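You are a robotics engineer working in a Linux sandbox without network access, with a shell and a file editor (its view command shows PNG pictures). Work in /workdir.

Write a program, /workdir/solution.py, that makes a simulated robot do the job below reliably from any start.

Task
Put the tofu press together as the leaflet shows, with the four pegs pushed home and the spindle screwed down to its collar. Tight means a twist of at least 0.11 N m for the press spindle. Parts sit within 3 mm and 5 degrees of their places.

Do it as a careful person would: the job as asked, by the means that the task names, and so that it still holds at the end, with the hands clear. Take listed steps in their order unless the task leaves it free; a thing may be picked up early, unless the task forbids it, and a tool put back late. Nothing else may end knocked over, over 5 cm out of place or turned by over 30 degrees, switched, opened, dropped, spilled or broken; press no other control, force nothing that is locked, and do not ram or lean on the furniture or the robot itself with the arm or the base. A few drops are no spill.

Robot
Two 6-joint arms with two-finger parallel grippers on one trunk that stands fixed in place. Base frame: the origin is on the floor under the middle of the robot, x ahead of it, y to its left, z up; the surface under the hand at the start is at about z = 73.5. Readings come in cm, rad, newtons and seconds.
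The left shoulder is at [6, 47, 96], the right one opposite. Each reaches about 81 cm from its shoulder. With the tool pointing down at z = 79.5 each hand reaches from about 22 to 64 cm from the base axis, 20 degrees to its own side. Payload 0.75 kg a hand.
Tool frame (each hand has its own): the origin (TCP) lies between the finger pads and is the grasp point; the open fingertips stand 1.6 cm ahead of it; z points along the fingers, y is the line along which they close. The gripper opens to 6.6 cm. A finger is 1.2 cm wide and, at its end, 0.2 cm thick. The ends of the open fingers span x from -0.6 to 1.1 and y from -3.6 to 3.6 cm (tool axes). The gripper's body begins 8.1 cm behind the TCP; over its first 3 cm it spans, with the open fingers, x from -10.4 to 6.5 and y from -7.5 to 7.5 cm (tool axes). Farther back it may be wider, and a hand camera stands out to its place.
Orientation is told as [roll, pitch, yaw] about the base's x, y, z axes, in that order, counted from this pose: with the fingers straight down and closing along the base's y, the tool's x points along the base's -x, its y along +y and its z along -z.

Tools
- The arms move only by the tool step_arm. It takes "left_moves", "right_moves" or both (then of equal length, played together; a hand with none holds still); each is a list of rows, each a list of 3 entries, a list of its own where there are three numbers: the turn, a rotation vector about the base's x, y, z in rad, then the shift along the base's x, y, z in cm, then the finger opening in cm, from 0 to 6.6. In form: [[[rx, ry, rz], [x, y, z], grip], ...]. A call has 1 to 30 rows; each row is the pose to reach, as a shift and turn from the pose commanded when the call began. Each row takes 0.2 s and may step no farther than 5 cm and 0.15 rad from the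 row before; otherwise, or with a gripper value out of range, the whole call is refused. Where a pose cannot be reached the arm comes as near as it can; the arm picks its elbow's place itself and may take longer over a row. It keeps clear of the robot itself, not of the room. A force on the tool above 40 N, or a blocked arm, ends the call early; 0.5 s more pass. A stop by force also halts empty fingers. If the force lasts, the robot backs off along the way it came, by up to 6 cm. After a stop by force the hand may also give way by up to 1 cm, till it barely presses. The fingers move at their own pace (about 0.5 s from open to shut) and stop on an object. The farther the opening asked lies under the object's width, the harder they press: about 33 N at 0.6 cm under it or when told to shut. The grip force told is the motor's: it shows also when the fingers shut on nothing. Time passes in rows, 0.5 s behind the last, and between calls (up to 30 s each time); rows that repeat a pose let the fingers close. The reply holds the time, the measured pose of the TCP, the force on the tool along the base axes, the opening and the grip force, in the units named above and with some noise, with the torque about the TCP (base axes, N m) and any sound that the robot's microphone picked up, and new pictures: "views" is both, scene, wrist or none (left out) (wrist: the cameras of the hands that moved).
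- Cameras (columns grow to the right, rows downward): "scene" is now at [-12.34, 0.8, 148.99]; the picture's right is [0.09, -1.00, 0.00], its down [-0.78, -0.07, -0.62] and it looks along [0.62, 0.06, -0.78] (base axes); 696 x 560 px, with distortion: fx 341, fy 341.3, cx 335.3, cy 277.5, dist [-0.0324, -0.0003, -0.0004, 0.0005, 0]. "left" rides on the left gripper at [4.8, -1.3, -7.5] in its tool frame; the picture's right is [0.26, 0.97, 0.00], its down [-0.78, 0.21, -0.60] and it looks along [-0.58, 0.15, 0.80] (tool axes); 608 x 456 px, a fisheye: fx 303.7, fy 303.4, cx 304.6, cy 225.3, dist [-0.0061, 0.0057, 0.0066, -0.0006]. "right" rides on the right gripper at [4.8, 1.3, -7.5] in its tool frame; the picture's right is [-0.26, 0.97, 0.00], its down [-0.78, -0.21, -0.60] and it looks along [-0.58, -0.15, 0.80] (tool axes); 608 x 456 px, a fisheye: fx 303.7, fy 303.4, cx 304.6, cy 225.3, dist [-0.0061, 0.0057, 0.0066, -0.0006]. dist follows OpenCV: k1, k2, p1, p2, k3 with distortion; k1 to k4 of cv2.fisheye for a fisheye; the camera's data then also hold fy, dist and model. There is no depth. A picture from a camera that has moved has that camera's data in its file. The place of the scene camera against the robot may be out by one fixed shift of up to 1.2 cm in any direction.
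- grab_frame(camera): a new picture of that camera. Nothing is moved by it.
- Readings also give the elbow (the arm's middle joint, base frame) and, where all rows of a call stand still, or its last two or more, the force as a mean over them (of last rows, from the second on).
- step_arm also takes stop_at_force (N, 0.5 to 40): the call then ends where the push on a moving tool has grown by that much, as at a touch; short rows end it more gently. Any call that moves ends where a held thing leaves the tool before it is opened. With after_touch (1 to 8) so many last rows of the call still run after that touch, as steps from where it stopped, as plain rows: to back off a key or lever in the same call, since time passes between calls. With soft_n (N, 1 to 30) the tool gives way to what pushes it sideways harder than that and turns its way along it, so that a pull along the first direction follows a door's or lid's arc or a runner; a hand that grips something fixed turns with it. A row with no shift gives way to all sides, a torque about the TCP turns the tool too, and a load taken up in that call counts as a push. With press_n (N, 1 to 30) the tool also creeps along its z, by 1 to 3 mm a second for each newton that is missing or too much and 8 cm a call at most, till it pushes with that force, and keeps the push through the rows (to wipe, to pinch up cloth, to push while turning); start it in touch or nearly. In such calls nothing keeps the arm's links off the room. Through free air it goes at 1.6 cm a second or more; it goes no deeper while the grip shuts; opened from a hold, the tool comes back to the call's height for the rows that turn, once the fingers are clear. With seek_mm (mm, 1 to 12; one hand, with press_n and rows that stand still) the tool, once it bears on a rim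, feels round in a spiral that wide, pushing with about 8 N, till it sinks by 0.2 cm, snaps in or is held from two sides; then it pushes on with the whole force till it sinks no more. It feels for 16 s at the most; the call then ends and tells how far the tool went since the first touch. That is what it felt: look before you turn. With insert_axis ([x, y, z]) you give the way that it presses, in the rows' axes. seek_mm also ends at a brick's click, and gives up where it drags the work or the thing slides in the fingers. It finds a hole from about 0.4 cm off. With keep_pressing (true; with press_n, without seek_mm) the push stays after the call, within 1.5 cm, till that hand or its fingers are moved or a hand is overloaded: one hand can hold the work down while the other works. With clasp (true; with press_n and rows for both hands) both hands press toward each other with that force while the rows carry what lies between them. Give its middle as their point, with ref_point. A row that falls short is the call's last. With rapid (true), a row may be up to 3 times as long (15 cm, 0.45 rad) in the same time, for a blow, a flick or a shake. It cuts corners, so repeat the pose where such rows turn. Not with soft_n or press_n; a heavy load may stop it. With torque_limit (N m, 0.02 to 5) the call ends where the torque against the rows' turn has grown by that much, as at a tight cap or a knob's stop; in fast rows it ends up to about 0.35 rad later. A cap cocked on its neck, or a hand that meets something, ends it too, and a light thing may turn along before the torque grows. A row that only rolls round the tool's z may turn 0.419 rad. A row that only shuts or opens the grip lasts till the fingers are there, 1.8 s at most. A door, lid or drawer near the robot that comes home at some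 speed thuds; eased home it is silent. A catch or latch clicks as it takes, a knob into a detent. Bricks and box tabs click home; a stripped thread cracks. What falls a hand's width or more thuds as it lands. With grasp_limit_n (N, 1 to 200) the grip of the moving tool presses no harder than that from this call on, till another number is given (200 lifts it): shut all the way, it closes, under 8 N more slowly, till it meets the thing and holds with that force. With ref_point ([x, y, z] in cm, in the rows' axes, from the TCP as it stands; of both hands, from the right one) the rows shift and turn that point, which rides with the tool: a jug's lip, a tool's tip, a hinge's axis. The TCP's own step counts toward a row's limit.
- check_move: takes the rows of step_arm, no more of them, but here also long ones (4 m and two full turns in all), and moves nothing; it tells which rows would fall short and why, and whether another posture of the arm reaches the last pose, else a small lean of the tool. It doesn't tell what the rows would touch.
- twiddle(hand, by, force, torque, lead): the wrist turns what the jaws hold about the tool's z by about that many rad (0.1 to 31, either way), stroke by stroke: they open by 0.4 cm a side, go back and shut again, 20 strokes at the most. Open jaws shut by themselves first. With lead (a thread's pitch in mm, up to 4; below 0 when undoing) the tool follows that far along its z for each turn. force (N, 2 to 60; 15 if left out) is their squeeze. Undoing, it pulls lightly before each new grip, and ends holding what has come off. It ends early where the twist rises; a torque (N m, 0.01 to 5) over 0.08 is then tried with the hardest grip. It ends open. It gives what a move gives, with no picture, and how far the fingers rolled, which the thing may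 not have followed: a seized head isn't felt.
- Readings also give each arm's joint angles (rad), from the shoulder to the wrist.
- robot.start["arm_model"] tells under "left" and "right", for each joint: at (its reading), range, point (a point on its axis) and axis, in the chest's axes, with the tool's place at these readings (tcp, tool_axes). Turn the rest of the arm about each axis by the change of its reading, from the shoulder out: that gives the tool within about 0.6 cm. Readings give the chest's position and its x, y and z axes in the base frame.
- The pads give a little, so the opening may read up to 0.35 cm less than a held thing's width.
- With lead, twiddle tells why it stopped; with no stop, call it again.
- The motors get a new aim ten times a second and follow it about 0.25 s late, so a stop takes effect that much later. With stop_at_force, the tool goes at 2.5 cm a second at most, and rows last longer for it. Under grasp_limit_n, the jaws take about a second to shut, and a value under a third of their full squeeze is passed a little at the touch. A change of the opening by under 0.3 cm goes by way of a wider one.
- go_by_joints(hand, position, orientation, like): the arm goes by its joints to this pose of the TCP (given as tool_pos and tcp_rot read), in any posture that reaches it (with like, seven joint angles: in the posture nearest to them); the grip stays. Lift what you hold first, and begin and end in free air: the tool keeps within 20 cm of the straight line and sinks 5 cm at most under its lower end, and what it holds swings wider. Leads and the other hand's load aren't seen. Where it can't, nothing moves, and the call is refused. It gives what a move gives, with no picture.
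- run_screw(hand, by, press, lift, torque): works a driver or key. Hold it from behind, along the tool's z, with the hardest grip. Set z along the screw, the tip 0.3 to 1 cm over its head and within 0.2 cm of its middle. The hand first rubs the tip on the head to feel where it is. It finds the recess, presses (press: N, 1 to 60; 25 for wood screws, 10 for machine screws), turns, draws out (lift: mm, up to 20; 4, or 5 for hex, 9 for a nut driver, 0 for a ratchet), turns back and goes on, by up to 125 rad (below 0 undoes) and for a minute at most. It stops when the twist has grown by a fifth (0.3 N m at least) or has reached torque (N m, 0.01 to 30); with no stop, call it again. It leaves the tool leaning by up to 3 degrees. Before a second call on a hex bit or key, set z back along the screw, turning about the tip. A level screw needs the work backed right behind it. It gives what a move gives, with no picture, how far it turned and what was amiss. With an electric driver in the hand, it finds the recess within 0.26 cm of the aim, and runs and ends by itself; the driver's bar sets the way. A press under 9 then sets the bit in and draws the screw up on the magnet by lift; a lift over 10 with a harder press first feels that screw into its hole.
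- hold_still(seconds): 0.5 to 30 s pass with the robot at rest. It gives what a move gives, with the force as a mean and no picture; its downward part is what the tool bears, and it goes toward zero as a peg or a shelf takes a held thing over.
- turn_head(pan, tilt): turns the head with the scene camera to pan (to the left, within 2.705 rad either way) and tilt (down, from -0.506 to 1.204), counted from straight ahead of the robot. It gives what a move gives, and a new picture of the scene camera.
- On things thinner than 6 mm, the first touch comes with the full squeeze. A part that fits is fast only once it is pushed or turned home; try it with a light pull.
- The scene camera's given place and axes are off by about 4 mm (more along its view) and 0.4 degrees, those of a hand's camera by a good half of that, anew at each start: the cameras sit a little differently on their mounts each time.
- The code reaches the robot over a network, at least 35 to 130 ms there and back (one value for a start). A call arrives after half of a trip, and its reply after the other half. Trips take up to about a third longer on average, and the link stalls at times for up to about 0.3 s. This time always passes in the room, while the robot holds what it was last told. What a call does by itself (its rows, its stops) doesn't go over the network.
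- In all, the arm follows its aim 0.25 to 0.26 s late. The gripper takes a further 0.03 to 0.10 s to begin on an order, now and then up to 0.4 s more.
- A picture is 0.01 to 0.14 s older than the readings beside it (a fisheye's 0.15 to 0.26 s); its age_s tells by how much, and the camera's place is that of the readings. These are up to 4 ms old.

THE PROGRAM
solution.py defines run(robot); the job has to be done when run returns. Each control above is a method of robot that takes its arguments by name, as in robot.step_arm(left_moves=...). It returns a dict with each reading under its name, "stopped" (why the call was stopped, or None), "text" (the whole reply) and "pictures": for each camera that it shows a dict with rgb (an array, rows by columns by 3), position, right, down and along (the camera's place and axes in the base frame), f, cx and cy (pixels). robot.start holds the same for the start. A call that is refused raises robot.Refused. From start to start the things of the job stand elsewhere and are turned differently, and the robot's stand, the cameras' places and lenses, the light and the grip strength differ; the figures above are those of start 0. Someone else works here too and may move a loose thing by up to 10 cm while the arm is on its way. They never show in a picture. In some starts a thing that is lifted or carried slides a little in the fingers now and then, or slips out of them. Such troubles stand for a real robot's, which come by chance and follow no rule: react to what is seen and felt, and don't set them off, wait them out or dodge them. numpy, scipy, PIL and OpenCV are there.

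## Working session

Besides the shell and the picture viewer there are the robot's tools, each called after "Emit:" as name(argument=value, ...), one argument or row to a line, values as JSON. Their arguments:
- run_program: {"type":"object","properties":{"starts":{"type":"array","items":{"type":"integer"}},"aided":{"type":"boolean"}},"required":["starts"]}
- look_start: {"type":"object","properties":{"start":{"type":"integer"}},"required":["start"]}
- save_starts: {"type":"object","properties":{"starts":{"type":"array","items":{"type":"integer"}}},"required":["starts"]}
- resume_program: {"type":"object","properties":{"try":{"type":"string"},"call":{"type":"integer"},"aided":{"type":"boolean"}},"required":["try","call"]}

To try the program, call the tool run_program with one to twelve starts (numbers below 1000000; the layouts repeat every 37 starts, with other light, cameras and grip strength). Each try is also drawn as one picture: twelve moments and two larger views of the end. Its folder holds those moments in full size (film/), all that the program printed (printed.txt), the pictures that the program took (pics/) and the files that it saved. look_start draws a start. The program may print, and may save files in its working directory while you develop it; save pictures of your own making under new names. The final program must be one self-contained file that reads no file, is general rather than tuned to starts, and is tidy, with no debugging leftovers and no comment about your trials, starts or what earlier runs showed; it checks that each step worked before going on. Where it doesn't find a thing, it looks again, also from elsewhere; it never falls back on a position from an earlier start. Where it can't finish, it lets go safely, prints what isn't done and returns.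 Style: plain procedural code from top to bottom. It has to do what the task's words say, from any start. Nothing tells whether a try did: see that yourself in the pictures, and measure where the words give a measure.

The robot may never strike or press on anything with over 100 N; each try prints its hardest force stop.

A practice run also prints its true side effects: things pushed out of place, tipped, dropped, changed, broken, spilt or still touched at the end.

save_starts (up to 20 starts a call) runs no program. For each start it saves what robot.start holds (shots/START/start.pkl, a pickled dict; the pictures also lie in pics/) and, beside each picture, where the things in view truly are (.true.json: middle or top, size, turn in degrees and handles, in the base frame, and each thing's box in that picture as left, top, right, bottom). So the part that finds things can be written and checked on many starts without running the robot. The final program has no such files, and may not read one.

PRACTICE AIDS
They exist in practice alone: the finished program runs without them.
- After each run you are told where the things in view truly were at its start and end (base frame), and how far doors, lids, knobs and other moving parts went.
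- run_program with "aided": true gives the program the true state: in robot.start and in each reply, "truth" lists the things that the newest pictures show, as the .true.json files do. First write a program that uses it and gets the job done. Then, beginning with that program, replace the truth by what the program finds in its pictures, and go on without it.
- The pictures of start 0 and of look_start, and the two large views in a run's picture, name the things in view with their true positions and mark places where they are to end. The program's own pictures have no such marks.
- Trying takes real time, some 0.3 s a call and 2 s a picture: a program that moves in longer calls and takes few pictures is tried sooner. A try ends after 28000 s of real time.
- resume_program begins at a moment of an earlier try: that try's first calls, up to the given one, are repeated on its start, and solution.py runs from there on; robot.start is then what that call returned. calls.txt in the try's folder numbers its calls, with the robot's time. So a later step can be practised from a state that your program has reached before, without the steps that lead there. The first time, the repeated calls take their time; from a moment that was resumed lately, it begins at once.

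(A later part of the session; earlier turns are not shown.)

Emit:
run_program(
  starts=[223,225,226,228,232,233,234,235,236,238,245,100],
  aided=true,
)

```text
start 223: the program ran to its end; ended at 1546 s after 1145 calls; force stops 0; side effects: none; picture: runs/017_start223/film.png
truly, at the start (base frame, cm): press bed middle [48.0, 2.5, 77.5], turned -90.0 degrees; long mould side middle [46.0, 43.5, 78.0], turned 0.0 degrees; short mould side middle [46.0, 34.5, 78.0], turned 0.0 degrees; drain slat middle [64.9, -12.4, 75.5], turned -9.0 degrees; press upright middle [54.6, -22.6, 83.5], turned -22.0 degrees; long mould side middle [46.0, 39.0, 78.0], turned 0.0 degrees; short mould side middle [46.0, 30.0, 78.0], turned 0.0 degrees; drain slat middle [44.7, -24.6, 75.5], turned -119.0 degrees; press upright middle [32.9, -39.7, 83.5], turned -53.0 degrees; locking peg middle [34.7, -17.5, 76.4], turned -90.0 degrees; locking peg middle [34.7, -22.5, 76.4], turned -90.0 degrees; locking peg middle [34.7, -27.5, 76.4], turned -90.0 degrees; locking peg middle [34.7, -32.5, 76.4], turned -90.0 degrees; press lid middle [33.8, 2.5, 77.3], turned -90.0 degrees; round pressure block middle [40.8, -37.4, 76.7], turned 25.0 degrees; press beam middle [46.0, 23.0, 75.8], turned 0.0 degrees
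truly, at the end (base frame, cm): press bed middle [48.0, 2.5, 77.5], turned -90.0 degrees; long mould side middle [53.1, 2.4, 79.7], turned 90.0 degrees; short mould side middle [48.0, 9.0, 79.7], turned 180.0 degrees; press upright middle [48.0, 14.0, 85.5], turned 90.0 degrees; long mould side middle [43.0, 2.4, 79.7], turned -90.0 degrees; short mould side middle [48.0, -4.2, 79.7], turned 0.0 degrees; press upright middle [48.0, -9.0, 85.5], turned 90.0 degrees; locking peg middle [47.3, -9.0, 78.7], turned 88.0 degrees; locking peg middle [47.4, 13.9, 92.4], turned 75.0 degrees; locking peg middle [47.3, -9.0, 92.4], turned 74.0 degrees; locking peg middle [47.4, 13.9, 78.6], turned 90.0 degrees; press lid middle [48.1, 2.5, 80.9], turned -90.0 degrees; round pressure block middle [48.1, 2.5, 84.5], turned -147.0 degrees; press beam middle [48.0, 2.5, 90.8], turned 90.0 degrees; press spindle middle [48.0, 2.5, 91.0], turned -106.0 degrees

start 225: the program ran to its end; ended at 1481 s after 1084 calls; force stops 0; side effects: none; picture: runs/017_start225/film.png
truly, at the start (base frame, cm): press bed middle [48.0, 7.5, 77.5], turned -90.0 degrees; long mould side middle [46.0, 48.5, 78.0], turned 0.0 degrees; short mould side middle [46.0, 39.5, 78.0], turned 0.0 degrees; drain slat middle [45.5, -23.1, 75.5], turned 73.0 degrees; press upright middle [31.5, -3.1, 83.5], turned 8.0 degrees; long mould side middle [46.0, 44.0, 78.0], turned 0.0 degrees; short mould side middle [46.0, 35.0, 78.0], turned 0.0 degrees; drain slat middle [31.1, -34.0, 75.5], turned 9.0 degrees; press upright middle [62.8, -32.6, 83.5], turned 167.0 degrees; locking peg middle [34.7, -12.5, 76.4], turned -90.0 degrees; locking peg middle [34.7, -17.5, 76.4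], turned -90.0 degrees; locking peg middle [34.7, -22.5, 76.4], turned -90.0 degrees; locking peg middle [34.7, -27.5, 76.4], turned -90.0 degrees; press lid middle [32.3, 11.3, 77.3], turned 103.0 degrees; round pressure block middle [63.5, -10.9, 76.7], turned 20.0 degrees; press beam middle [46.0, 28.0, 75.8], turned 0.0 degrees
truly, at the end (base frame, cm): press bed middle [47.8, 7.7, 77.5], turned -89.0 degrees; long mould side middle [42.7, 7.7, 79.7], turned -90.0 degrees; short mould side middle [47.7, 14.2, 79.7], turned -180.0 degrees; press upright middle [47.6, 19.2, 85.5], turned 91.0 degrees; long mould side middle [52.8, 7.8, 79.7], turned 90.0 degrees; short mould side middle [47.7, 1.2, 79.7], turned -180.0 degrees; press upright middle [47.9, -3.8, 85.5], turned -89.0 degrees; locking peg middle [47.2, -3.8, 78.7], turned 93.0 degrees; locking peg middle [47.0, 19.1, 92.4], turned 91.0 degrees; locking peg middle [47.2, -3.8, 92.4], turned -74.0 degrees; locking peg middle [47.0, 19.2, 78.6], turned 91.0 degrees; press lid middle [47.8, 7.8, 80.9], turned 90.0 degrees; round pressure block middle [47.8, 7.7, 84.5], turned -9.0 degrees; press beam middle [47.8, 7.6, 90.8], turned -89.0 degrees; press spindle middle [47.8, 7.6, 91.0], turned -25.0 degrees; red tea towel middle [40.9, -53.8, 76.1], its own corners [[36.4, -57.8, 74.9], [41.6, -63.3, 74.2], [48.1, -54.2, 74.2], [43.4, -42.7, 74.2]], 15% lying open

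start 226: the program ran to its end; ended at 894 s after 575 calls; force stops 0; side effects: none; picture: runs/017_start226/film.png
truly, at the start (base frame, cm): press bed middle [58.0, 2.5, 77.5], turned -90.0 degrees; long mould side middle [56.0, 43.5, 78.0], turned 0.0 degrees; short mould side middle [56.0, 34.5, 78.0], turned 0.0 degrees; drain slat middle [59.3, -27.9, 75.5], turned -16.0 degrees; press upright middle [53.1, -29.9, 83.5], turned -5.0 degrees; long mould side middle [56.0, 39.0, 78.0], turned 0.0 degrees; short mould side middle [56.0, 30.0, 78.0], turned 0.0 degrees; drain slat middle [74.4, -24.7, 75.5], turned 57.0 degrees; press upright middle [70.1, -4.6, 83.5], turned -7.0 degrees; locking peg middle [44.7, -17.5, 76.4], turned -90.0 degrees; locking peg middle [44.7, -22.5, 76.4], turned -90.0 degrees; locking peg middle [44.7, -27.5, 76.4], turned -90.0 degrees; locking peg middle [44.7, -32.5, 76.4], turned -90.0 degrees; press lid middle [43.8, 2.5, 77.3], turned -90.0 degrees; round pressure block middle [61.7, -18.2, 76.7], turned 6.0 degrees; press beam middle [56.0, 23.0, 75.8], turned 0.0 degrees
truly, at the end (base frame, cm): press bed middle [49.5, 4.2, 77.5], turned -87.0 degrees; long mould side middle [56.0, 43.5, 78.0], turned 0.0 degrees; short mould side middle [56.0, 34.5, 78.0], turned 0.0 degrees; drain slat middle [49.4, 7.2, 77.5], turned 93.0 degrees; press upright middle [50.1, -7.3, 85.5], turned -87.0 degrees; long mould side middle [56.0, 39.0, 78.0], turned 0.0 degrees; short mould side middle [56.0, 30.0, 78.0], turned 0.0 degrees; drain slat middle [74.4, -24.7, 75.5], turned 57.0 degrees; press upright middle [48.9, 15.6, 85.5], turned -87.0 degrees; locking peg middle [48.2, 15.6, 78.6],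 turned 94.0 degrees; locking peg middle [44.7, -22.4, 76.4], turned -92.0 degrees; locking peg middle [44.7, -27.4, 76.4], turned -92.0 degrees; locking peg middle [49.4, -7.4, 78.7], turned 85.0 degrees; press lid middle [42.5, 32.4, 77.3], turned 90.0 degrees; round pressure block middle [61.7, -18.2, 76.7], turned 6.0 degrees; press beam middle [56.0, 23.0, 75.8], turned 0.0 degrees
Not done: right slat, far long side, near long side, left short side, right short side, lid, block, beam, upper left peg, upper right peg, spindle, screwing the spindle down

start 228: the program ran to its end; ended at 2174 s after 1661 calls; force stops 0; side effects: none; picture: runs/017_start228/film.png
truly, at the start (base frame, cm): press bed middle [48.0, 2.5, 77.5], turned -90.0 degrees; long mould side middle [46.0, 43.5, 78.0], turned 0.0 degrees; short mould side middle [46.0, 34.5, 78.0], turned 0.0 degrees; drain slat middle [51.8, -37.6, 75.5], turned -14.0 degrees; press upright middle [65.8, -41.2, 83.5], turned 72.0 degrees; long mould side middle [46.0, 39.0, 78.0], turned 0.0 degrees; short mould side middle [46.0, 30.0, 78.0], turned 0.0 degrees; drain slat middle [37.7, -37.9, 75.5], turned -92.0 degrees; press upright middle [52.4, -20.3, 83.5], turned 113.0 degrees; locking peg middle [34.7, -17.5, 76.4], turned -90.0 degrees; locking peg middle [34.7, -22.5, 76.4], turned -90.0 degrees; locking peg middle [34.7, -27.5, 76.4], turned -90.0 degrees; locking peg middle [34.7, -32.5, 76.4], turned -90.0 degrees; press lid middle [33.8, 2.5, 77.3], turned -90.0 degrees; round pressure block middle [61.4, -30.4, 76.7], turned -42.0 degrees; press beam middle [46.0, 23.0, 75.8], turned 0.0 degrees
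truly, at the end (base frame, cm): press bed middle [48.4, 2.6, 77.5], turned -92.0 degrees; long mould side middle [53.5, 2.5, 79.7], turned 89.0 degrees; short mould side middle [48.6, 9.2, 79.7], turned 179.0 degrees; press upright middle [48.7, 14.1, 85.5], turned 88.0 degrees; long mould side middle [43.4, 2.7, 79.7], turned -92.0 degrees; short mould side middle [48.3, -3.9, 79.7], turned -1.0 degrees; press upright middle [48.0, -8.9, 85.5], turned 88.0 degrees; locking peg middle [48.0, 14.2, 78.7], turned 86.0 degrees; locking peg middle [47.4, -8.8, 78.7], turned 78.0 degrees; locking peg middle [48.0, 14.1, 92.4], turned -89.0 degrees; locking peg middle [47.3, -8.9, 92.4], turned -74.0 degrees; press lid middle [48.3, 2.6, 80.9], turned -91.0 degrees; round pressure block middle [48.4, 2.6, 84.5], turned 57.0 degrees; press beam middle [48.4, 2.6, 90.8], turned 88.0 degrees; press spindle middle [48.4, 2.6, 91.0], turned 147.0 degrees

start 232: the program ran to its end; ended at 1564 s after 1123 calls; force stops 0; side effects: none; picture: runs/017_start232/film.png
truly, at the start (base frame, cm): press bed middle [48.0, 12.5, 77.5], turned -90.0 degrees; long mould side middle [46.0, 53.5, 78.0], turned 0.0 degrees; short mould side middle [46.0, 44.5, 78.0], turned 0.0 degrees; drain slat middle [63.3, 6.3, 75.5], turned -120.0 degrees; press upright middle [50.0, -8.8, 83.5], turned -117.0 degrees; long mould side middle [46.0, 49.0, 78.0], turned 0.0 degrees; short mould side middle [46.0, 40.0, 78.0], turned 0.0 degrees; drain slat middle [65.4, -13.5, 75.5], turned 85.0 degrees; press upright middle [51.1, -24.4, 83.5], turned 177.0 degrees; locking peg middle [34.7, -7.5, 76.4], turned -90.0 degrees; locking peg middle [34.7, -12.5, 76.4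], turned -90.0 degrees; locking peg middle [34.7, -17.5, 76.4], turned -90.0 degrees; locking peg middle [34.7, -22.5, 76.4], turned -90.0 degrees; press lid middle [33.2, 14.9, 77.3], turned -85.0 degrees; round pressure block middle [42.1, -16.4, 76.7], turned 43.0 degrees; press beam middle [46.0, 33.0, 75.8], turned 0.0 degrees
truly, at the end (base frame, cm): press bed middle [48.2, 12.5, 77.5], turned -90.0 degrees; long mould side middle [43.1, 12.5, 79.7], turned -90.0 degrees; short mould side middle [48.3, 19.1, 79.7], turned -180.0 degrees; press upright middle [48.2, 24.0, 85.5], turned -90.0 degrees; long mould side middle [53.2, 12.5, 79.7], turned -90.0 degrees; short mould side middle [48.2, 5.9, 79.7], turned -180.0 degrees; press upright middle [48.1, 1.0, 85.5], turned -90.0 degrees; locking peg middle [47.5, 24.0, 78.7], turned -97.0 degrees; locking peg middle [47.4, 1.0, 78.7], turned -82.0 degrees; locking peg middle [47.5, 24.0, 92.4], turned 89.0 degrees; locking peg middle [47.4, 1.0, 92.4], turned 85.0 degrees; press lid middle [48.2, 12.5, 80.9], turned -90.0 degrees; round pressure block middle [48.3, 12.4, 84.5], turned -59.0 degrees; press beam middle [48.1, 12.5, 90.8], turned -90.0 degrees; press spindle middle [48.1, 12.5, 91.0], turned -64.0 degrees; red tea towel middle [41.0, -48.8, 76.1], its own corners [[36.4, -52.8, 74.9], [41.6, -58.3, 74.2], [48.1, -49.2, 74.2], [43.4, -37.7, 74.2]], 15% lying open

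start 233: the program ran to its end; ended at 1710 s after 1269 calls; force stops 0; side effects: none; picture: runs/017_start233/film.png
truly, at the start (base frame, cm): press bed middle [47.6, 3.0, 77.5], turned -90.0 degrees; long mould side middle [45.6, 44.0, 78.0], turned 0.0 degrees; short mould side middle [45.6, 35.0, 78.0], turned 0.0 degrees; drain slat middle [44.7, -18.0, 75.5], turned -90.0 degrees; press upright middle [62.0, -2.5, 83.5], turned 179.0 degrees; long mould side middle [45.6, 39.5, 78.0], turned 0.0 degrees; short mould side middle [45.6, 30.5, 78.0], turned 0.0 degrees; drain slat middle [51.8, -27.7, 75.5], turned -155.0 degrees; press upright middle [60.7, -28.4, 83.5], turned -173.0 degrees; locking peg middle [34.4, -17.1, 76.4], turned -90.0 degrees; locking peg middle [34.4, -22.1, 76.4], turned -90.0 degrees; locking peg middle [34.4, -27.1, 76.4], turned -90.0 degrees; locking peg middle [34.4, -32.1, 76.4], turned -90.0 degrees; press lid middle [31.9, -5.3, 77.3], turned -77.0 degrees; round pressure block middle [53.8, -39.2, 76.7], turned -58.0 degrees; press beam middle [45.6, 23.5, 75.8], turned 0.0 degrees
truly, at the end (base frame, cm): press bed middle [47.8, 2.9, 77.5], turned -90.0 degrees; long mould side middle [52.8, 2.9, 79.7], turned 90.0 degrees; short mould side middle [47.8, 9.4, 79.7], turned -180.0 degrees; press upright middle [47.7, 14.4, 85.5], turned -90.0 degrees; long mould side middle [42.7, 2.8, 79.7], turned -90.0 degrees; short mould side middle [47.8, -3.7, 79.7], turned -180.0 degrees; press upright middle [47.8, -8.6, 85.5], turned 90.0 degrees; locking peg middle [47.0, 14.4, 78.7], turned 89.0 degrees; locking peg middle [47.0, -8.6, 78.7], turned 89.0 degrees; locking peg middle [47.1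, 14.4, 92.4], turned 90.0 degrees; locking peg middle [47.1, -8.6, 92.4], turned 90.0 degrees; press lid middle [47.9, 2.9, 80.9], turned -90.0 degrees; round pressure block middle [47.8, 2.9, 84.5], turned 108.0 degrees; press beam middle [47.8, 2.9, 90.8], turned 90.0 degrees; press spindle middle [47.8, 2.9, 91.0], turned -45.0 degrees

start 234: the program ran to its end; ended at 1676 s after 1194 calls; force stops 0; side effects: none; picture: runs/017_start234/film.png
truly, at the start (base frame, cm): press bed middle [48.0, 2.5, 77.5], turned -90.0 degrees; long mould side middle [46.0, 43.5, 78.0], turned 0.0 degrees; short mould side middle [46.0, 34.5, 78.0], turned 0.0 degrees; drain slat middle [62.8, -10.2, 75.5], turned -106.0 degrees; press upright middle [59.5, -38.2, 83.5], turned 142.0 degrees; long mould side middle [46.0, 39.0, 78.0], turned 0.0 degrees; short mould side middle [46.0, 30.0, 78.0], turned 0.0 degrees; drain slat middle [45.0, -26.5, 75.5], turned -90.0 degrees; press upright middle [62.2, -22.6, 83.5], turned 41.0 degrees; locking peg middle [34.7, -17.5, 76.4], turned -90.0 degrees; locking peg middle [34.7, -22.5, 76.4], turned -90.0 degrees; locking peg middle [34.7, -27.5, 76.4], turned -90.0 degrees; locking peg middle [34.7, -32.5, 76.4], turned -90.0 degrees; press lid middle [33.8, 2.5, 77.3], turned -90.0 degrees; round pressure block middle [47.9, -38.2, 76.7], turned 16.0 degrees; press beam middle [46.0, 23.0, 75.8], turned 0.0 degrees
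truly, at the end (base frame, cm): press bed middle [48.0, 2.5, 77.5], turned -90.0 degrees; long mould side middle [53.1, 2.4, 79.7], turned 90.0 degrees; short mould side middle [48.1, 9.0, 79.7], turned -180.0 degrees; press upright middle [48.0, 14.0, 85.5], turned -90.0 degrees; long mould side middle [43.0, 2.4, 79.7], turned -90.0 degrees; short mould side middle [48.1, -4.2, 79.7], turned 0.0 degrees; press upright middle [48.0, -9.0, 85.5], turned 90.0 degrees; locking peg middle [47.3, -9.0, 78.7], turned 88.0 degrees; locking peg middle [47.3, 13.9, 78.7], turned 90.0 degrees; locking peg middle [47.4, 14.0, 92.4], turned 76.0 degrees; locking peg middle [47.3, -9.0, 92.4], turned 89.0 degrees; press lid middle [48.1, 2.4, 80.9], turned -91.0 degrees; round pressure block middle [48.1, 2.5, 84.5], turned 139.0 degrees; press beam middle [48.0, 2.5, 90.8], turned 90.0 degrees; press spindle middle [48.0, 2.5, 91.0], turned -61.0 degrees

start 235: the program ran to its end; ended at 1661 s after 1211 calls; force stops 0; side effects: none; picture: runs/017_start235/film.png
truly, at the start (base frame, cm): press bed middle [48.0, 2.5, 77.5], turned -90.0 degrees; long mould side middle [46.0, 43.5, 78.0], turned 0.0 degrees; short mould side middle [46.0, 34.5, 78.0], turned 0.0 degrees; drain slat middle [50.9, -32.6, 75.5], turned 88.0 degrees; press upright middle [61.8, 3.4, 83.5], turned -108.0 degrees; long mould side middle [46.0, 39.0, 78.0], turned 0.0 degrees; short mould side middle [46.0, 30.0, 78.0], turned 0.0 degrees; drain slat middle [65.7, -21.5, 75.5], turned -15.0 degrees; press upright middle [66.2, -37.6, 83.5], turned 24.0 degrees; locking peg middle [34.7, -17.5, 76.4], turned -90.0 degrees; locking peg middle [34.7, -22.5, 76.4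], turned -90.0 degrees; locking peg middle [34.7, -27.5, 76.4], turned -90.0 degrees; locking peg middle [34.7, -32.5, 76.4], turned -90.0 degrees; press lid middle [33.9, 4.7, 77.3], turned -86.0 degrees; round pressure block middle [49.5, -39.5, 76.7], turned -148.0 degrees; press beam middle [46.0, 23.0, 75.8], turned 0.0 degrees
truly, at the end (base frame, cm): press bed middle [47.9, 2.5, 77.5], turned -91.0 degrees; long mould side middle [53.0, 2.4, 79.7], turned 89.0 degrees; short mould side middle [48.1, 9.0, 79.7], turned 179.0 degrees; press upright middle [48.1, 14.0, 85.5], turned -91.0 degrees; long mould side middle [42.9, 2.5, 79.7], turned -91.0 degrees; short mould side middle [47.9, -4.2, 79.7], turned -1.0 degrees; press upright middle [47.7, -9.0, 85.5], turned 89.0 degrees; locking peg middle [47.4, 14.0, 78.7], turned 86.0 degrees; locking peg middle [47.0, -9.0, 78.7], turned 82.0 degrees; locking peg middle [47.4, 13.9, 92.4], turned 74.0 degrees; locking peg middle [47.0, -9.1, 92.4], turned 87.0 degrees; press lid middle [47.9, 2.5, 80.9], turned -91.0 degrees; round pressure block middle [48.0, 2.5, 84.5], turned 1.0 degrees; press beam middle [47.9, 2.4, 90.8], turned 89.0 degrees; press spindle middle [47.9, 2.4, 91.0], turned 29.0 degrees

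start 236: the program ran to its end; ended at 1455 s after 1062 calls; force stops 0; side effects: none; picture: runs/017_start236/film.png
truly, at the start (base frame, cm): press bed middle [48.0, 12.5, 77.5], turned -90.0 degrees; long mould side middle [46.0, 53.5, 78.0], turned 0.0 degrees; short mould side middle [46.0, 44.5, 78.0], turned 0.0 degrees; drain slat middle [60.7, 10.5, 75.5], turned 6.0 degrees; press upright middle [53.3, -10.6, 83.5], turned -149.0 degrees; long mould side middle [46.0, 49.0, 78.0], turned 0.0 degrees; short mould side middle [46.0, 40.0, 78.0], turned 0.0 degrees; drain slat middle [51.3, -19.2, 75.5], turned -39.0 degrees; press upright middle [66.2, -20.6, 83.5], turned -3.0 degrees; locking peg middle [34.7, -7.5, 76.4], turned -90.0 degrees; locking peg middle [34.7, -12.5, 76.4], turned -90.0 degrees; locking peg middle [34.7, -17.5, 76.4], turned -90.0 degrees; locking peg middle [34.7, -22.5, 76.4], turned -90.0 degrees; press lid middle [33.8, 12.5, 77.3], turned -90.0 degrees; round pressure block middle [37.3, -27.0, 76.7], turned 180.0 degrees; press beam middle [46.0, 33.0, 75.8], turned 0.0 degrees
truly, at the end (base frame, cm): press bed middle [48.0, 12.5, 77.5], turned -90.0 degrees; long mould side middle [43.0, 12.4, 79.7], turned -90.0 degrees; short mould side middle [48.1, 19.0, 79.7], turned -180.0 degrees; press upright middle [48.0, 24.0, 85.5], turned -90.0 degrees; long mould side middle [53.1, 12.5, 79.7], turned -90.0 degrees; short mould side middle [48.1, 5.9, 79.7], turned -180.0 degrees; press upright middle [48.0, 1.0, 85.5], turned 90.0 degrees; locking peg middle [47.4, 23.9, 78.6], turned 90.0 degrees; locking peg middle [47.4, 1.0, 78.7], turned 88.0 degrees; locking peg middle [47.4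, 24.0, 92.4], turned 87.0 degrees; locking peg middle [47.3, 1.0, 92.4], turned 88.0 degrees; press lid middle [48.2, 12.5, 80.9], turned -90.0 degrees; round pressure block middle [48.1, 12.5, 84.5], turned -26.0 degrees; press beam middle [48.0, 12.5, 90.8], turned -90.0 degrees; press spindle middle [48.0, 12.5, 91.0], turned 166.0 degrees; red tea towel middle [41.0, -48.8, 76.1], its own corners [[36.4, -52.8, 74.9], [41.6, -58.3, 74.2], [48.1, -49.2, 74.2], [43.4, -37.7, 74.2]], 15% lying open

start 238: the program ran to its end; ended at 1641 s after 1208 calls; force stops 0; side effects: none; picture: runs/017_start238/film.png
truly, at the start (base frame, cm): press bed middle [48.0, 2.5, 77.5], turned -90.0 degrees; long mould side middle [46.0, 43.5, 78.0], turned 0.0 degrees; short mould side middle [46.0, 34.5, 78.0], turned 0.0 degrees; drain slat middle [61.6, -5.5, 75.5], turned -8.0 degrees; press upright middle [37.0, -6.5, 83.5], turned -50.0 degrees; long mould side middle [46.0, 39.0, 78.0], turned 0.0 degrees; short mould side middle [46.0, 30.0, 78.0], turned 0.0 degrees; drain slat middle [45.0, -26.5, 75.5], turned -90.0 degrees; press upright middle [66.0, -33.7, 83.5], turned 126.0 degrees; locking peg middle [34.7, -17.5, 76.4], turned -90.0 degrees; locking peg middle [34.7, -22.5, 76.4], turned -90.0 degrees; locking peg middle [34.7, -27.5, 76.4], turned -90.0 degrees; locking peg middle [34.7, -32.5, 76.4], turned -90.0 degrees; press lid middle [33.8, 2.5, 77.3], turned -90.0 degrees; round pressure block middle [65.2, -39.2, 76.7], turned 105.0 degrees; press beam middle [46.0, 23.0, 75.8], turned 0.0 degrees
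truly, at the end (base frame, cm): press bed middle [48.1, 2.5, 77.5], turned -90.0 degrees; long mould side middle [53.2, 2.5, 79.7], turned 90.0 degrees; short mould side middle [48.2, 9.1, 79.7], turned 180.0 degrees; press upright middle [48.1, 14.0, 85.5], turned -90.0 degrees; long mould side middle [43.0, 2.6, 79.7], turned -90.0 degrees; short mould side middle [48.1, -4.0, 79.7], turned -1.0 degrees; press upright middle [48.0, -9.0, 85.5], turned 90.0 degrees; locking peg middle [47.4, -9.0, 78.7], turned 88.0 degrees; locking peg middle [47.5, 14.0, 92.4], turned 88.0 degrees; locking peg middle [47.5, 13.9, 78.6], turned -91.0 degrees; locking peg middle [47.4, -9.0, 92.4], turned 72.0 degrees; press lid middle [48.2, 2.6, 80.9], turned -90.0 degrees; round pressure block middle [48.1, 2.6, 84.5], turned -157.0 degrees; press beam middle [48.1, 2.5, 90.8], turned 90.0 degrees; press spindle middle [48.1, 2.5, 91.0], turned 62.0 degrees

start 245: the program ran to its end; ended at 1833 s after 1332 calls; force stops 0; side effects: none; picture: runs/017_start245/film.png
truly, at the start (base frame, cm): press bed middle [49.5, 2.3, 77.5], turned -84.0 degrees; long mould side middle [46.0, 43.5, 78.0], turned 0.0 degrees; short mould side middle [46.0, 34.5, 78.0], turned 0.0 degrees; drain slat middle [67.1, -15.8, 75.5], turned -156.0 degrees; press upright middle [35.0, -36.5, 83.5], turned -21.0 degrees; long mould side middle [46.0, 39.0, 78.0], turned 0.0 degrees; short mould side middle [46.0, 30.0, 78.0], turned 0.0 degrees; drain slat middle [31.7, -10.9, 75.5], turned -23.0 degrees; press upright middle [52.4, -27.2, 83.5], turned -107.0 degrees; locking peg middle [34.7, -17.5, 76.4], turned -90.0 degrees; locking peg middle [34.7, -22.5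, 76.4], turned -90.0 degrees; locking peg middle [34.7, -27.5, 76.4], turned -90.0 degrees; locking peg middle [34.7, -32.5, 76.4], turned -90.0 degrees; press lid middle [33.8, 2.5, 77.3], turned -90.0 degrees; round pressure block middle [61.1, -33.2, 76.7], turned -74.0 degrees; press beam middle [46.0, 23.0, 75.8], turned 0.0 degrees
truly, at the end (base frame, cm): press bed middle [49.5, 2.3, 77.5], turned -84.0 degrees; long mould side middle [54.6, 2.8, 79.7], turned 96.0 degrees; short mould side middle [48.9, 8.8, 79.7], turned -174.0 degrees; press upright middle [48.3, 13.7, 85.5], turned -84.0 degrees; long mould side middle [44.5, 1.8, 79.7], turned -84.0 degrees; short mould side middle [50.2, -4.2, 79.7], turned -175.0 degrees; press upright middle [50.7, -9.2, 85.5], turned -84.0 degrees; locking peg middle [50.0, -9.2, 78.7], turned 95.0 degrees; locking peg middle [47.6, 13.7, 92.4], turned 79.0 degrees; locking peg middle [47.6, 13.7, 78.7], turned 86.0 degrees; locking peg middle [50.0, -9.2, 92.4], turned 91.0 degrees; press lid middle [49.6, 2.3, 80.9], turned -84.0 degrees; round pressure block middle [49.6, 2.3, 84.5], turned 20.0 degrees; press beam middle [49.5, 2.3, 90.8], turned 96.0 degrees; press spindle middle [49.5, 2.3, 91.0], turned 52.0 degrees

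start 100: the program ran to its end; ended at 1912 s after 1360 calls; force stops 0; side effects: none; picture: runs/017_start100/film.png
truly, at the start (base frame, cm): press bed middle [53.0, 2.5, 77.5], turned -90.0 degrees; long mould side middle [51.0, 43.5, 78.0], turned 0.0 degrees; short mould side middle [51.0, 34.5, 78.0], turned 0.0 degrees; drain slat middle [71.2, -35.4, 75.5], turned -6.0 degrees; press upright middle [64.4, -9.3, 83.5], turned 67.0 degrees; long mould side middle [51.0, 39.0, 78.0], turned 0.0 degrees; short mould side middle [51.0, 30.0, 78.0], turned 0.0 degrees; drain slat middle [55.6, -32.6, 75.5], turned 5.0 degrees; press upright middle [48.3, -26.7, 83.5], turned -158.0 degrees; locking peg middle [39.7, -17.5, 76.4], turned -90.0 degrees; locking peg middle [39.7, -22.5, 76.4], turned -90.0 degrees; locking peg middle [39.7, -27.5, 76.4], turned -90.0 degrees; locking peg middle [39.7, -32.5, 76.4], turned -90.0 degrees; press lid middle [38.8, 2.5, 77.3], turned -90.0 degrees; round pressure block middle [69.5, -25.5, 76.7], turned -49.0 degrees; press beam middle [51.0, 23.0, 75.8], turned 0.0 degrees
truly, at the end (base frame, cm): press bed middle [52.0, 3.2, 77.5], turned -85.0 degrees; long mould side middle [57.0, 3.8, 79.7], turned 95.0 degrees; short mould side middle [52.5, -3.2, 79.7], turned -175.0 degrees; press upright middle [53.0, -8.2, 85.5], turned 95.0 degrees; long mould side middle [46.9, 2.9, 79.7], turned -85.0 degrees; short mould side middle [51.3, 9.8, 79.7], turned 5.0 degrees; press upright middle [50.9, 14.7, 85.5], turned 95.0 degrees; locking peg middle [50.3, 14.6, 78.6], turned 95.0 degrees; locking peg middle [52.3, -8.2, 92.4], turned -72.0 degrees; locking peg middle [52.3, -8.3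, 78.7], turned 98.0 degrees; locking peg middle [50.3, 14.6, 92.4], turned 96.0 degrees; press lid middle [52.1, 3.3, 80.9], turned -85.0 degrees; round pressure block middle [52.0, 3.2, 84.5], turned -56.0 degrees; press beam middle [52.0, 3.3, 90.8], turned -85.0 degrees; press spindle middle [52.0, 3.3, 91.0], turned -85.0 degrees
```

```bash
cd /workdir/dev; python sm.py '017_start226'; ./lg 017_start226 0 2000 'PRINT\|SURVEY\|SLID\|JOB' | cut -c1-900
```

```text
== 017_start226

25 t41 dra making room: Gl10 ! bed is out of reach SLIDbed
79 t141 fet upright 1: Gr80
102 t181 fet slat 1: Gr0 ! slat is out of reach Gr60 ! slat is out of reach ! slat is out of reach
160 t290 fit left upright: Gr19 Gl64=6.25 .....0.8 ....0.4 S3.37 ~r3.02 P1.93 P0.37 P0.05 =0.05 
232 t380 fit right upright: Gr29=6.03 .....0.4 ....1.9 ....1.6 S3.15 P2.14 P0.61 P0.05 =0.06 
292 t443 fit lower left peg: Gr0 Gl53=7.67 .....2.4 ..4.5 ...0.9 S4.03 P3.05 P2.14 P1.16 P0.21 P0.05 =0.04 
371 t543 fit lower right peg: Gr0 Gl67=7.16 ....1.2 .0.7 S4.18 P3.26 P2.40 P1.47 P0.61 P0.10 =0.07 
446 t639 fit left slat: Gr20 Gl78=3.64 ...0.8 .0.3 S0.55 P0.03 =0.03 
500 t719 fit right slat: Gr20 ! slat is out of reach Gr20 ! slat is out of reach ! slat is out of reach ! slat is out of reach ! slat is out of reach ! slat is out of reach ! slat is out of reach ! slat is out of reach
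573 t871 wit withdrawing: ! right slat, far long side, near l END 5 wall 1715 cpu 241
```

View /workdir/runs/017_start226/film.png

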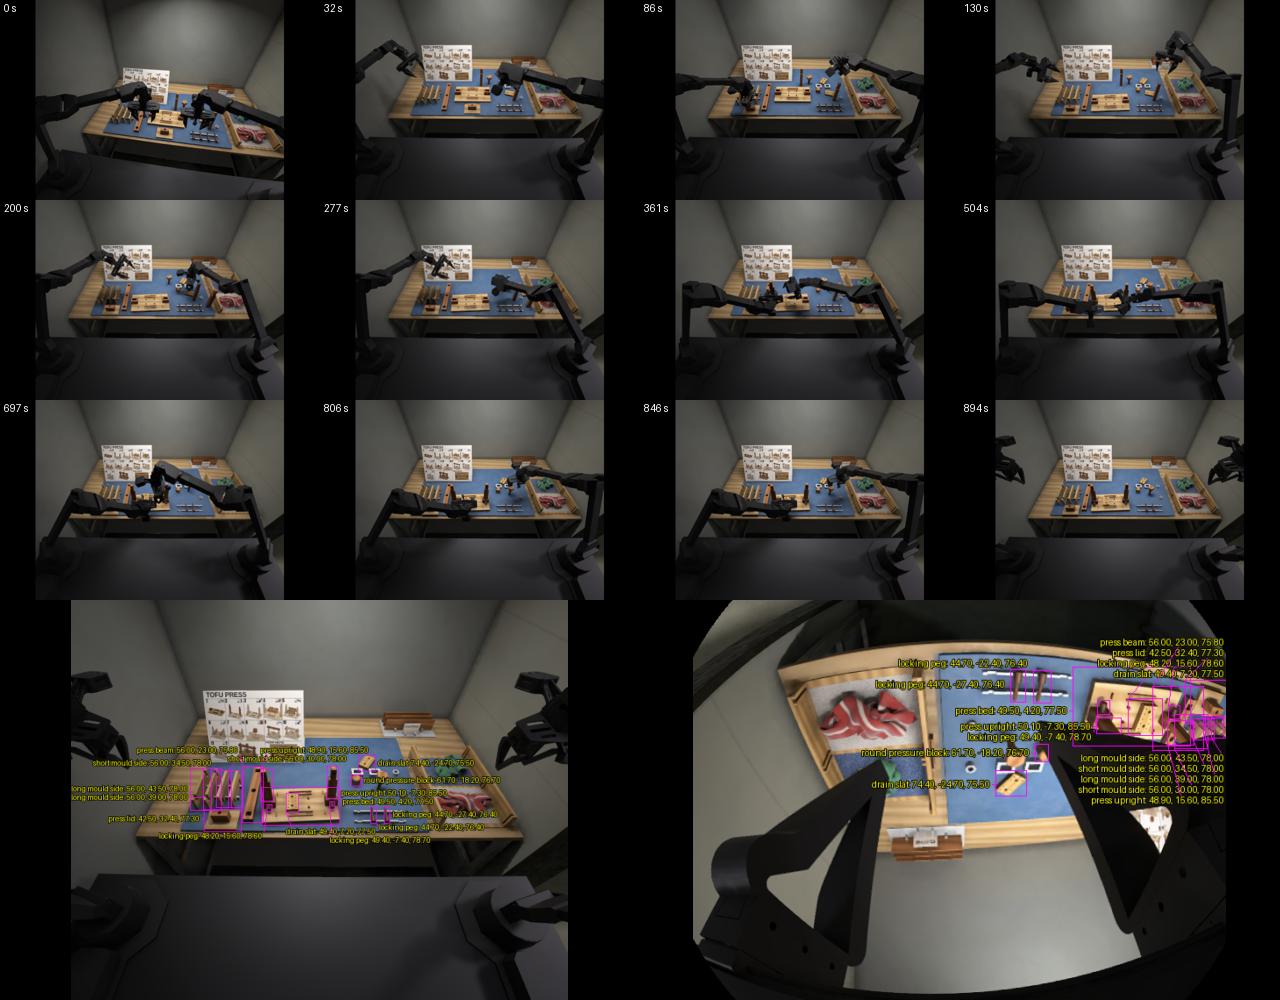

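```bash
cd /workdir/dev; cat dv.py; cat lg; cat stub.py | head -120; grep -E 'PRINT|SURVEY|SLID|JOB|GRIP' ../runs/017_start226/log.txt | cut -c1-1100
```

```text
import os
os.environ['OPENBLAS_NUM_THREADS']='1'
import pickle,json,time,sys
import sol
from sol import *
np.set_printoptions(precision=3,suppress=True,linewidth=170)
KIND={'press bed':'bed','long mould side':'long side','short mould side':'short side','drain slat':'slat','press upright':'upright','locking peg':'peg','press lid':'lid','round pressure block':'block','press beam':'beam'}
def tpose(t):
    k=KIND[t['name']]; T=shift(t['centre'])@turn(Z,np.radians(t['yaw']))
    if k=='peg': return k,T@turn(X,PI/2)@shift((0,0,-3.4))
    return k,T@shift((0,0,-t['size'][2]/2))
def truth(s):
    T={}
    for c in ['scene','left','right']:
        for t in json.load(open(f'/workdir/shots/{s%37}/pics/000_{c}.true.json'))['things']: T[(t['name'],tuple(t['centre']))]=t
    out={}
    for t in T.values():
        k,P=tpose(t); out[next(n for n in PARTS if PARTS[n]==k and n not in out)]=P
    o=np.mean([T[:2,3] for k,T in out.items() if 'long' in k],0)-[46,41.25]
    return {'mat':shift((56.5+o[0],2.5+o[1],74.7)),**out}
def draw(pic,names=None,k=2,gam=.75,balls=False):
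    im=cv2.resize((255*(pic['rgb'][:,:,::-1]/255)**gam).astype(np.uint8),None,fx=k,fy=k,interpolation=cv2.INTER_CUBIC)
    e=expected_edges(pic,names or bodies())
    if balls:
        b=pic['balls']
        for c in b[b[:,2]>0]:
            a=unit(np.cross(c[:3],[1,.1,0]));d=unit(np.cross(c[:3],a));t=np.linspace(0,6.28,20)[:,None]
            cv2.polylines(im,[((project(pic,c[:3]+c[3]*(a*np.cos(t)+d*np.sin(t)))+.5)*k).astype(np.int32)],True,(255,120,0))
    for u,c in zip(e['pixels'],e['lone']):
        cv2.circle(im,tuple(np.round(((u+.5)*k-.5)*16).astype(int).tolist()),8,(0,255,0) if c else (0,255,255),-1,cv2.LINE_AA,4)
    return im
def tile(ims,n,f='/workdir/dev/a.png'):
    H=max(i.shape[0] for i in ims);W=max(i.shape[1] for i in ims)
    ims=[cv2.copyMakeBorder(i,0,H-i.shape[0],0,W-i.shape[1],0) for i in ims]; ims+=[ims[0]*0]*(-len(ims)%n)
    cv2.imwrite(f,np.vstack([np.hstack(ims[i:i+n]) for i in range(0,len(ims),n)]))
def load(d,n,refit=True):
    """a logged picture with the estimate of that moment"""
    r=pickle.load(open(f'/workdir/runs/{d}/p/{n:04d}.pkl','rb'));s=r['state']
    restore((s['parent'],s['local'],s['cov']));FITTED.clear();FITTED.update(s['fitted']);SEATS.clear();SEATS.update(s.get('seats') or {n:LOCAL[n] for n in FITTED.values()})
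    for h in HANDS: ARMS[h].update(s['arms'][h])
    pic=prepare(dict(r['pic'],rgb=cv2.imdecode(r['pic']['rgb'],1)[:,:,::-1]),r['cam'])
    if refit: pic['q']=fit([pic],bodies())
    return pic
def pics(d): return sorted(int(f[:4]) for f in os.listdir(f'/workdir/runs/{d}/p'))
def wire(im,pic,name,k=2,first=1):
    b=model(name);V=inv(camera_pose(pic))@pose_of(name)
    for f,hf,rd in list(zip(b['frames'],b['half'],b['round']))[first:]:
        P=at(V@f,solid_edges(hf,rd)[0]);P=P[P[:,2]>1]
        for u in project(pic,P): cv2.circle(im,tuple(np.round(((u+.5)*k-.5)*16).astype(int).tolist()),8,(0,0,255),-1,cv2.LINE_AA,4)
    return im
def crop(im,pic,p,w,h,k=2):
    u=(project(pic,at(inv(camera_pose(pic)),np.array(p,float)[None]))[0]*k).astype(int);x,y=max(0,u[0]-w//2),max(0,u[1]-h//2);return im[y:y+h,x:x+w]
def state(d,n=None):
    import glob
    f=f'/workdir/runs/{d}/end.pkl' if n is None else max((f for f in glob.glob(f'/workdir/runs/{d}/ck_*.pkl') if int(f.split('_')[-1][:-4])<=n),key=lambda f:int(f.split('_')[-1][:-4]))
    s=pickle.load(open(f,'rb'));restore((s['parent'],s['local'],s['cov']));FITTED.clear();FITTED.update(s['fitted']);SEATS.clear();SEATS.update(s.get('seats') or {n:LOCAL[n] for n in FITTED.values()})
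    for h in HANDS: ARMS[h].update(s['arms'][h])
#!/bin/bash
# lg run from to [grep]
awk -v a=$2 -v b=$3 '$1>=a && $1<=b' /workdir/runs/$1/log.txt | grep -E "${4:-.}" | tr -s ' ' | sed 's/\[ /[/g; s/ \]/]/g; s/, /,/g; s/ M\[[^]]*\]//; s/ w[0-9.]* mis/ mis/' | cut -c1-${W:-170}
"""kinematic stub with perfect perception: tests planning only"""
from dv import *
import sys
class Robot:
    Refused=ZeroDivisionError
    def __init__(s,st):
        s.start=st;s.T={h:tool_pose(h,read_joints(st,h)+lead(h,read_joints(st,h))) for h in HANDS};s.q={h:read_joints(st,h) for h in HANDS};s.w={h:6.6 for h in HANDS};s.t=0;s.n=0;s.obj={h:0 for h in HANDS}
    def reply(s):
        r=dict(stopped=None,text='',t=s.t)
        for h in HANDS:
            T=tool_pose(h,s.q[h]);r[h+'_tool_pos']=T[:3,3];r[h+'_tcp_rot']=Rotation.from_matrix((T@turn(Y,PI))[:3,:3]).as_euler('xyz');r[h+'_grip_width']=s.w[h];r[h+'_ft_torque']=[0,0,0];r[h+'_force']=[0,0,0]
        return r
    def step_arm(s,**k):
        for h in HANDS:
            rows=k.get(h+'_moves')
            if not rows: continue
            assert len(rows)<=30;T0=s.T[h]
            for a,b,g in rows:
                T=shift(T0[:3,3]+b);T[:3,:3]=Rotation.from_rotvec(a).as_matrix()@T0[:3,:3];d=to_step(inv(s.T[h])@T);assert norm(d[:3])<5 and norm(d[3:])<.15,d
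                s.T[h]=T;c=joints_for(h,T);l=lead(h,c);B=lead(h,c,1)-l;c=c-l;s.q[h]=np.clip(s.q[h],c-B,c+B);s.w[h]=g if g>0 else s.obj[h]
            n=len(rows)
        s.t+=.2*n+.6;s.n+=1
        return dict(s.reply(),stopped='twist' if 'torque_limit' in k and misfit('spindle',JOBS['spindle'])[0]<.05 else None)
LOG=[];J=[JOBS['spindle']]
def look(robot,cameras=HANDS,*a,**k): robot.t+=.9;robot.pics+=len(cameras);return [],{n:(99,.9) for n in bodies()}
sol.look=look
g0=sol.grip
def grip(robot,hand,name,grasp,width,*a):
    robot.obj[hand]=width;g0(robot,hand,name,grasp,width,*a);LOG.append(hand[0].upper()+'%d'%np.degrees(np.arccos(min(1,-pose_of(hand)[2,2]))))
sol.grip=grip
b0=sol.back_off
def back_off(robot,hand,name,*a):
    if PARENT[name]=='bed':
        q=posture(hand);LOG.append('>%d'%np.degrees(np.arccos(min(1,-pose_of(hand)[2,2])))+('!%.1f'%strain(q) if strain(q)>1 else ''))
    b0(robot,hand,name,*a)
    if PARENT[name]=='bed': LOCAL[name]=LOCAL[name]@shift((0,0,J[0]['floor']-misfit(name,J[0])[0]))
sol.back_off=back_off
s0=sol.slide
def slide(robot,name,hand,grasp,width,steps):
    robot.obj[hand]=width;LOG.append(f'[slide {name} {hand[0]} {((pose_of(name)@steps[-1]-pose_of(name))[:2,3]).round(0)} {to_step(steps[-1])[5]:.1f}]');s0(robot,name,hand,grasp,width,steps)
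sol.slide=slide
p0=sol.put_down
def put_down(robot,name): p0(robot,name);LOCAL[name]=shift(.3*UP)@LOCAL[name];LOG.append(f'[down {name} {pose_of(name)[:2,3].round()}]')
sol.put_down=put_down
rf0=sol.reach_for
def reach_for(robot,hand,name,grasp,width):
    robot.obj[hand]=0 if name!='bed' else width;rf0(robot,hand,name,grasp,width);q=posture(hand)
    if strain(q)>1: LOG.append('(!%.1f e%.2f)'%(strain(q),q[2]))
sol.reach_for=reach_for
sol.survey=lambda robot,*a:[travel(robot,h,parking(h)) for h in HANDS]
SP=pickle.load(open('/workdir/dev/spindles.pkl','rb')) if os.path.exists('/workdir/dev/spindles.pkl') else {}
def setup(s):
    st=pickle.load(open(f'/workdir/shots/{s}/start.pkl','rb'));r=Robot(st);r.pics=0;tr=truth(s)
    begin_estimate(st);begin_arms();FITTED.clear()
    for n,T in tr.items(): put(n,None if n=='mat' else 'mat',T,JOLT)
    rng=np.random.default_rng(s)
    if s in SP: put('spindle','mat',SP[s],JOLT)
    for j in JOBS.values(): j['tries']=0
    for n in PARTS:
        while n not in PARENT:
            p=at(tr['mat'],rng.uniform((-22,-42,0),(10,-8,0))[None])
            if all(body_distance(m,at(inv(pose_of(m)),p+(0,0,2.5)))[0]>(2.4 if m=='mat' else 4) for m in bodies()): put(n,'mat',shift(p[0])@turn(Z,rng.uniform(0,6)),JOLT)
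    for h in HANDS: follow(r,h,[parking(h)])
    return r
if __name__=='__main__':
  for s in map(int,sys.argv[1:]):
    r=setup(s);t=time.time();LOG.clear()
    carry_on(r,draw_bed_near,dict(label='room'))
    for n in PARTS:
        if n!='bed' and PARTS[n] not in RACK_SLOTS: carry_on(r,fetch_early,dict(label=n,tries=0))
    for j in JOBS.values():
        LOG.append(' '+j['kind'][:3]+':');J[0]=j
        carry_on(r,draw_bed_near,j)
        if not carry_on(r,fit_part,j): LOG.append('FAIL');break
    else:
        try: h,g,sw=plan_stroke();LOG.append(' turn:%s%d/%d'%(h[0],np.degrees(np.arccos(-g[2,2])),round(np.degrees(sw))))
        except RuntimeError as e: LOG.append(' turn:FAIL')
        LOG.append(' poke:')
        for l,j in JOBS.items():
            if j['kind']=='peg':
                try: h,g=plan_poke(FITTED[l],j);LOG.append('%s%d'%(h[0],np.degrees(np.arccos(-g[2,2]))))
                except RuntimeError: LOG.append('FAIL')
    print(s,f'cpu{time.time()-t:.0f} t{r.t:.0f} p{r.pics}',''.join(LOG),flush=True)
  import resource;print('rss MB',resource.getrusage(resource.RUSAGE_SELF).ru_maxrss/1000)
   0    0.0 JOB find_all finding the parts
  25   40.8 SURVEY 6.6s {'mat': [67.3, 2.6, 74.9, 1.0], 'bed': [58.8, 2.6, 74.9, 1.0], 'beam': [56.9, 23.2, 74.9, 1.0], 'long side 1': [56.9, 43.7, 75.1, 1.0], 'long side 2': [56.8, 39.2, 75.2, 1.0], 'short side 1': [56.9, 34.7, 75.2, 1.0], 'short side 2': [56.8, 30.2, 75.2, 1.0], 'lid': [44.6, 2.7, 74.9, 1.0], 'upright 1': [71.0, -4.5, 74.9, 1.0], 'upright 2': [54.1, -29.8, 74.9, 1.0], 'slat 1': [75.2, -24.6, 74.9, 1.0], 'slat 2': [60.1, -27.8, 74.9, 1.0], 'spindle': [72.4, -11.3, 75.0, 1.0], 'block': [62.5, -18.1, 74.9, 1.0], 'peg 1': [48.9, -32.4, 76.6, 0.0], 'peg 2': [48.9, -27.4, 76.6, 0.0], 'peg 3': [48.9, -22.4, 76.6, -0.0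], 'peg 4': [48.9, -17.4, 76.6, -0.0]} [array([ -6.87,  -0.56,  -3.24,  26.04, -40.47, -27.29]), array([  4.67,  -1.  ,  -2.82,  -5.84, -39.9 ,  29.79])]
  25   40.8 JOB draw_bed_near making room
  36   66.8 GRIP left lid w 2.76 2.8 at [-0.19 -0.    4.74] z [-0.17  0.   -0.98] tilt 10 off [-0.07  0.    0.06 -0.    0.    0.  ]
  47   84.4 PRINT making room: the bed is out of reach
  79  140.6 SURVEY 2.1s {'mat': [67.4, 2.6, 74.8, 1.0], 'bed': [50.3, 4.3, 74.8, 1.0], 'beam': [56.9, 23.2, 74.7, 1.0], 'long side 1': [56.9, 43.8, 75.0, 1.0], 'long side 2': [56.9, 39.2, 75.0, 1.0], 'short side 1': [56.9, 34.7, 75.0, 1.0], 'short side 2': [56.9, 30.2, 75.1, 1.0], 'lid': [43.3, 32.6, 74.7, 1.0], 'upright 1': [71.0, -4.5, 74.8, 1.0], 'upright 2': [54.1, -29.8, 74.7, 1.0], 'slat 1': [75.4, -24.6, 74.8, 1.0], 'slat 2': [60.2, -27.8, 74.8, 1.0], 'spindle': [72.5, -11.2, 74.9, 1.0], 'block': [62.6, -18.1, 74.8, 1.0], 'peg 1': [49.1, -32.3, 76.5, -0.0], 'peg 2': [49.0, -27.3, 76.5, 0.0], 'peg 3': [49.0, -22.4, 76.5, -0.0], 'peg 4': [49.0, -17.4, 76.5, -0.0]} [array([ -6.14,   1.29,  -1.92,  25.18, -42.56, -27.05]), array([  3.7 ,   1.81,  -4.03,  -7.03, -42.06,  28.33])]
  79  140.6 SLID bed left [ 0.99 10.   -0.    0.   -0.   -0.  ] [50.29  4.29 74.76] 93.0
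  79  140.6 JOB fetch_early beam
  79  140.6 JOB fetch_early lid
  79  140.6 JOB fetch_early upright 1
  90  159.2 GRIP right upright 1 w 1.92 2.0 at [ 0.54 -0.   15.4 ] z [-0.98  0.   -0.17] tilt 80 off [ 0.02 -0.   -0.09  0.    0.   -0.  ]
 102  181.0 JOB fetch_early upright 2
 102  181.0 JOB fetch_early slat 1
 113  210.0 GRIP right slat 2 w 4.5 4.6 at [-0.  -1.7  2.1] z [ 0.  0. -1.] tilt 0 off [-0.1   0.   -0.05 -0.   -0.   -0.  ]
 124  225.8 PRINT slat 1: the slat is out of reach
 139  256.1 GRIP right spindle w 4.12 4.3 at [-0.65 -0.17  7.64] z [ 0.84  0.22 -0.5 ] tilt 60 off [-0.06  0.   -0.01 -0.    0.    0.  ]
 150  273.8 PRINT slat 1: the slat is out of reach
 155  276.6 PRINT slat 1: the slat is out of reach
 160  289.8 JOB fetch_early slat 2
 160  289.8 JOB fetch_early spindle
 160  289.8 JOB fetch_early block
 160  289.8 JOB fit_part left upright
 170  306.5 GRIP right upright 1 w 1.71 1.8 at [-0.    0.08 15.67] z [-0.    0.34 -0.94] tilt 19 off [ 0.  0. -0.  0. -0. -0.]
 184  324.8 GRIP left upright 1 w 2.91 3.0 at [0.   0.67 8.42] z [-0.   -0.94 -0.34] tilt 64 off [ 0.15  0.   -0.04 -0.   -0.    0.  ]
 232  379.6 JOB fit_part right upright
 243  394.8 GRIP right upright 2 w 2.91 3.0 at [0.   0.04 9.17] z [-0.   -0.5  -0.87] tilt 29 off [-0.04 -0.   -0.07 -0.   -0.    0.  ]
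 292  443.2 JOB fit_part lower left peg
 301  457.9 GRIP right peg 4 w 0.65 0.8 at [0.6 0.  3.1] z [-1.  0. -0.] tilt 0 off [ 0.17 -0.    0.05  0.    0.01  0.  ]
 316  486.3 GRIP left peg 4 w 1.43 1.6 at [-0.26 -0.26  6.71] z [ 0.61  0.61 -0.5 ] tilt 53 off [ 0.1  -0.    0.05  0.    0.01  0.  ]
 371  542.6 JOB fit_part lower right peg
 382  563.1 GRIP right peg 1 w 0.43 0.8 at [ 0.6 -0.   3.1] z [-1.  0.  0.] tilt 0 off [ 0.07  0.   -0.07 -0.    0.   -0.  ]
 397  584.8 GRIP left peg 1 w 1.43 1.6 at [-0.52  0.14  6.55] z [ 0.95 -0.25 -0.17] tilt 67 off [-0.08  0.    0.06  0.   -0.    0.  ]
 446  639.4 JOB fit_part left slat
 455  653.0 GRIP right slat 2 w 4.5 4.6 at [0.   2.62 2.17] z [ 0.   -0.34 -0.94] tilt 20 off [ 0.23  0.    0.01 -0.    0.01 -0.  ]
 469  680.4 GRIP left slat 2 w 4.5 4.6 at [-0.   -2.07  1.54] z [ 0.    0.87 -0.5 ] tilt 78 off [-0.    0.    0.01  0.    0.01 -0.  ]
 500  719.0 JOB fit_part right slat
 512  751.1 GRIP right spindle w 4.03 4.3 at [0.02 0.07 8.27] z [ 0.09  0.33 -0.94] tilt 20 off [-0.11  0.   -0.03 -0.   -0.    0.  ]
 524  765.4 PRINT right slat: the slat is out of reach
 538  791.0 GRIP right spindle w 4.03 4.3 at [0.02 0.07 8.27] z [ 0.09  0.33 -0.94] tilt 20 off [ 0.12 -0.   -0.06  0.    0.   -0.  ]
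 549  803.6 PRINT right slat: the slat is out of reach
 553  805.4 PRINT right slat: the slat is out of reach
 557  818.9 PRINT right slat: the slat is out of reach
 561  832.6 PRINT right slat: the slat is out of reach
 565  845.7 PRINT right slat: the slat is out of reach
 569  858.0 PRINT right slat: the slat is out of reach
 573  870.9 PRINT right slat: the slat is out of reach
 573  870.9 JOB withdraw withdrawing
 575  894.4 PRINT Not done: right slat, far long side, near long side, left short side, right short side, lid, block, beam, upper left peg, upper right peg, spindle, screwing the spindle down
```

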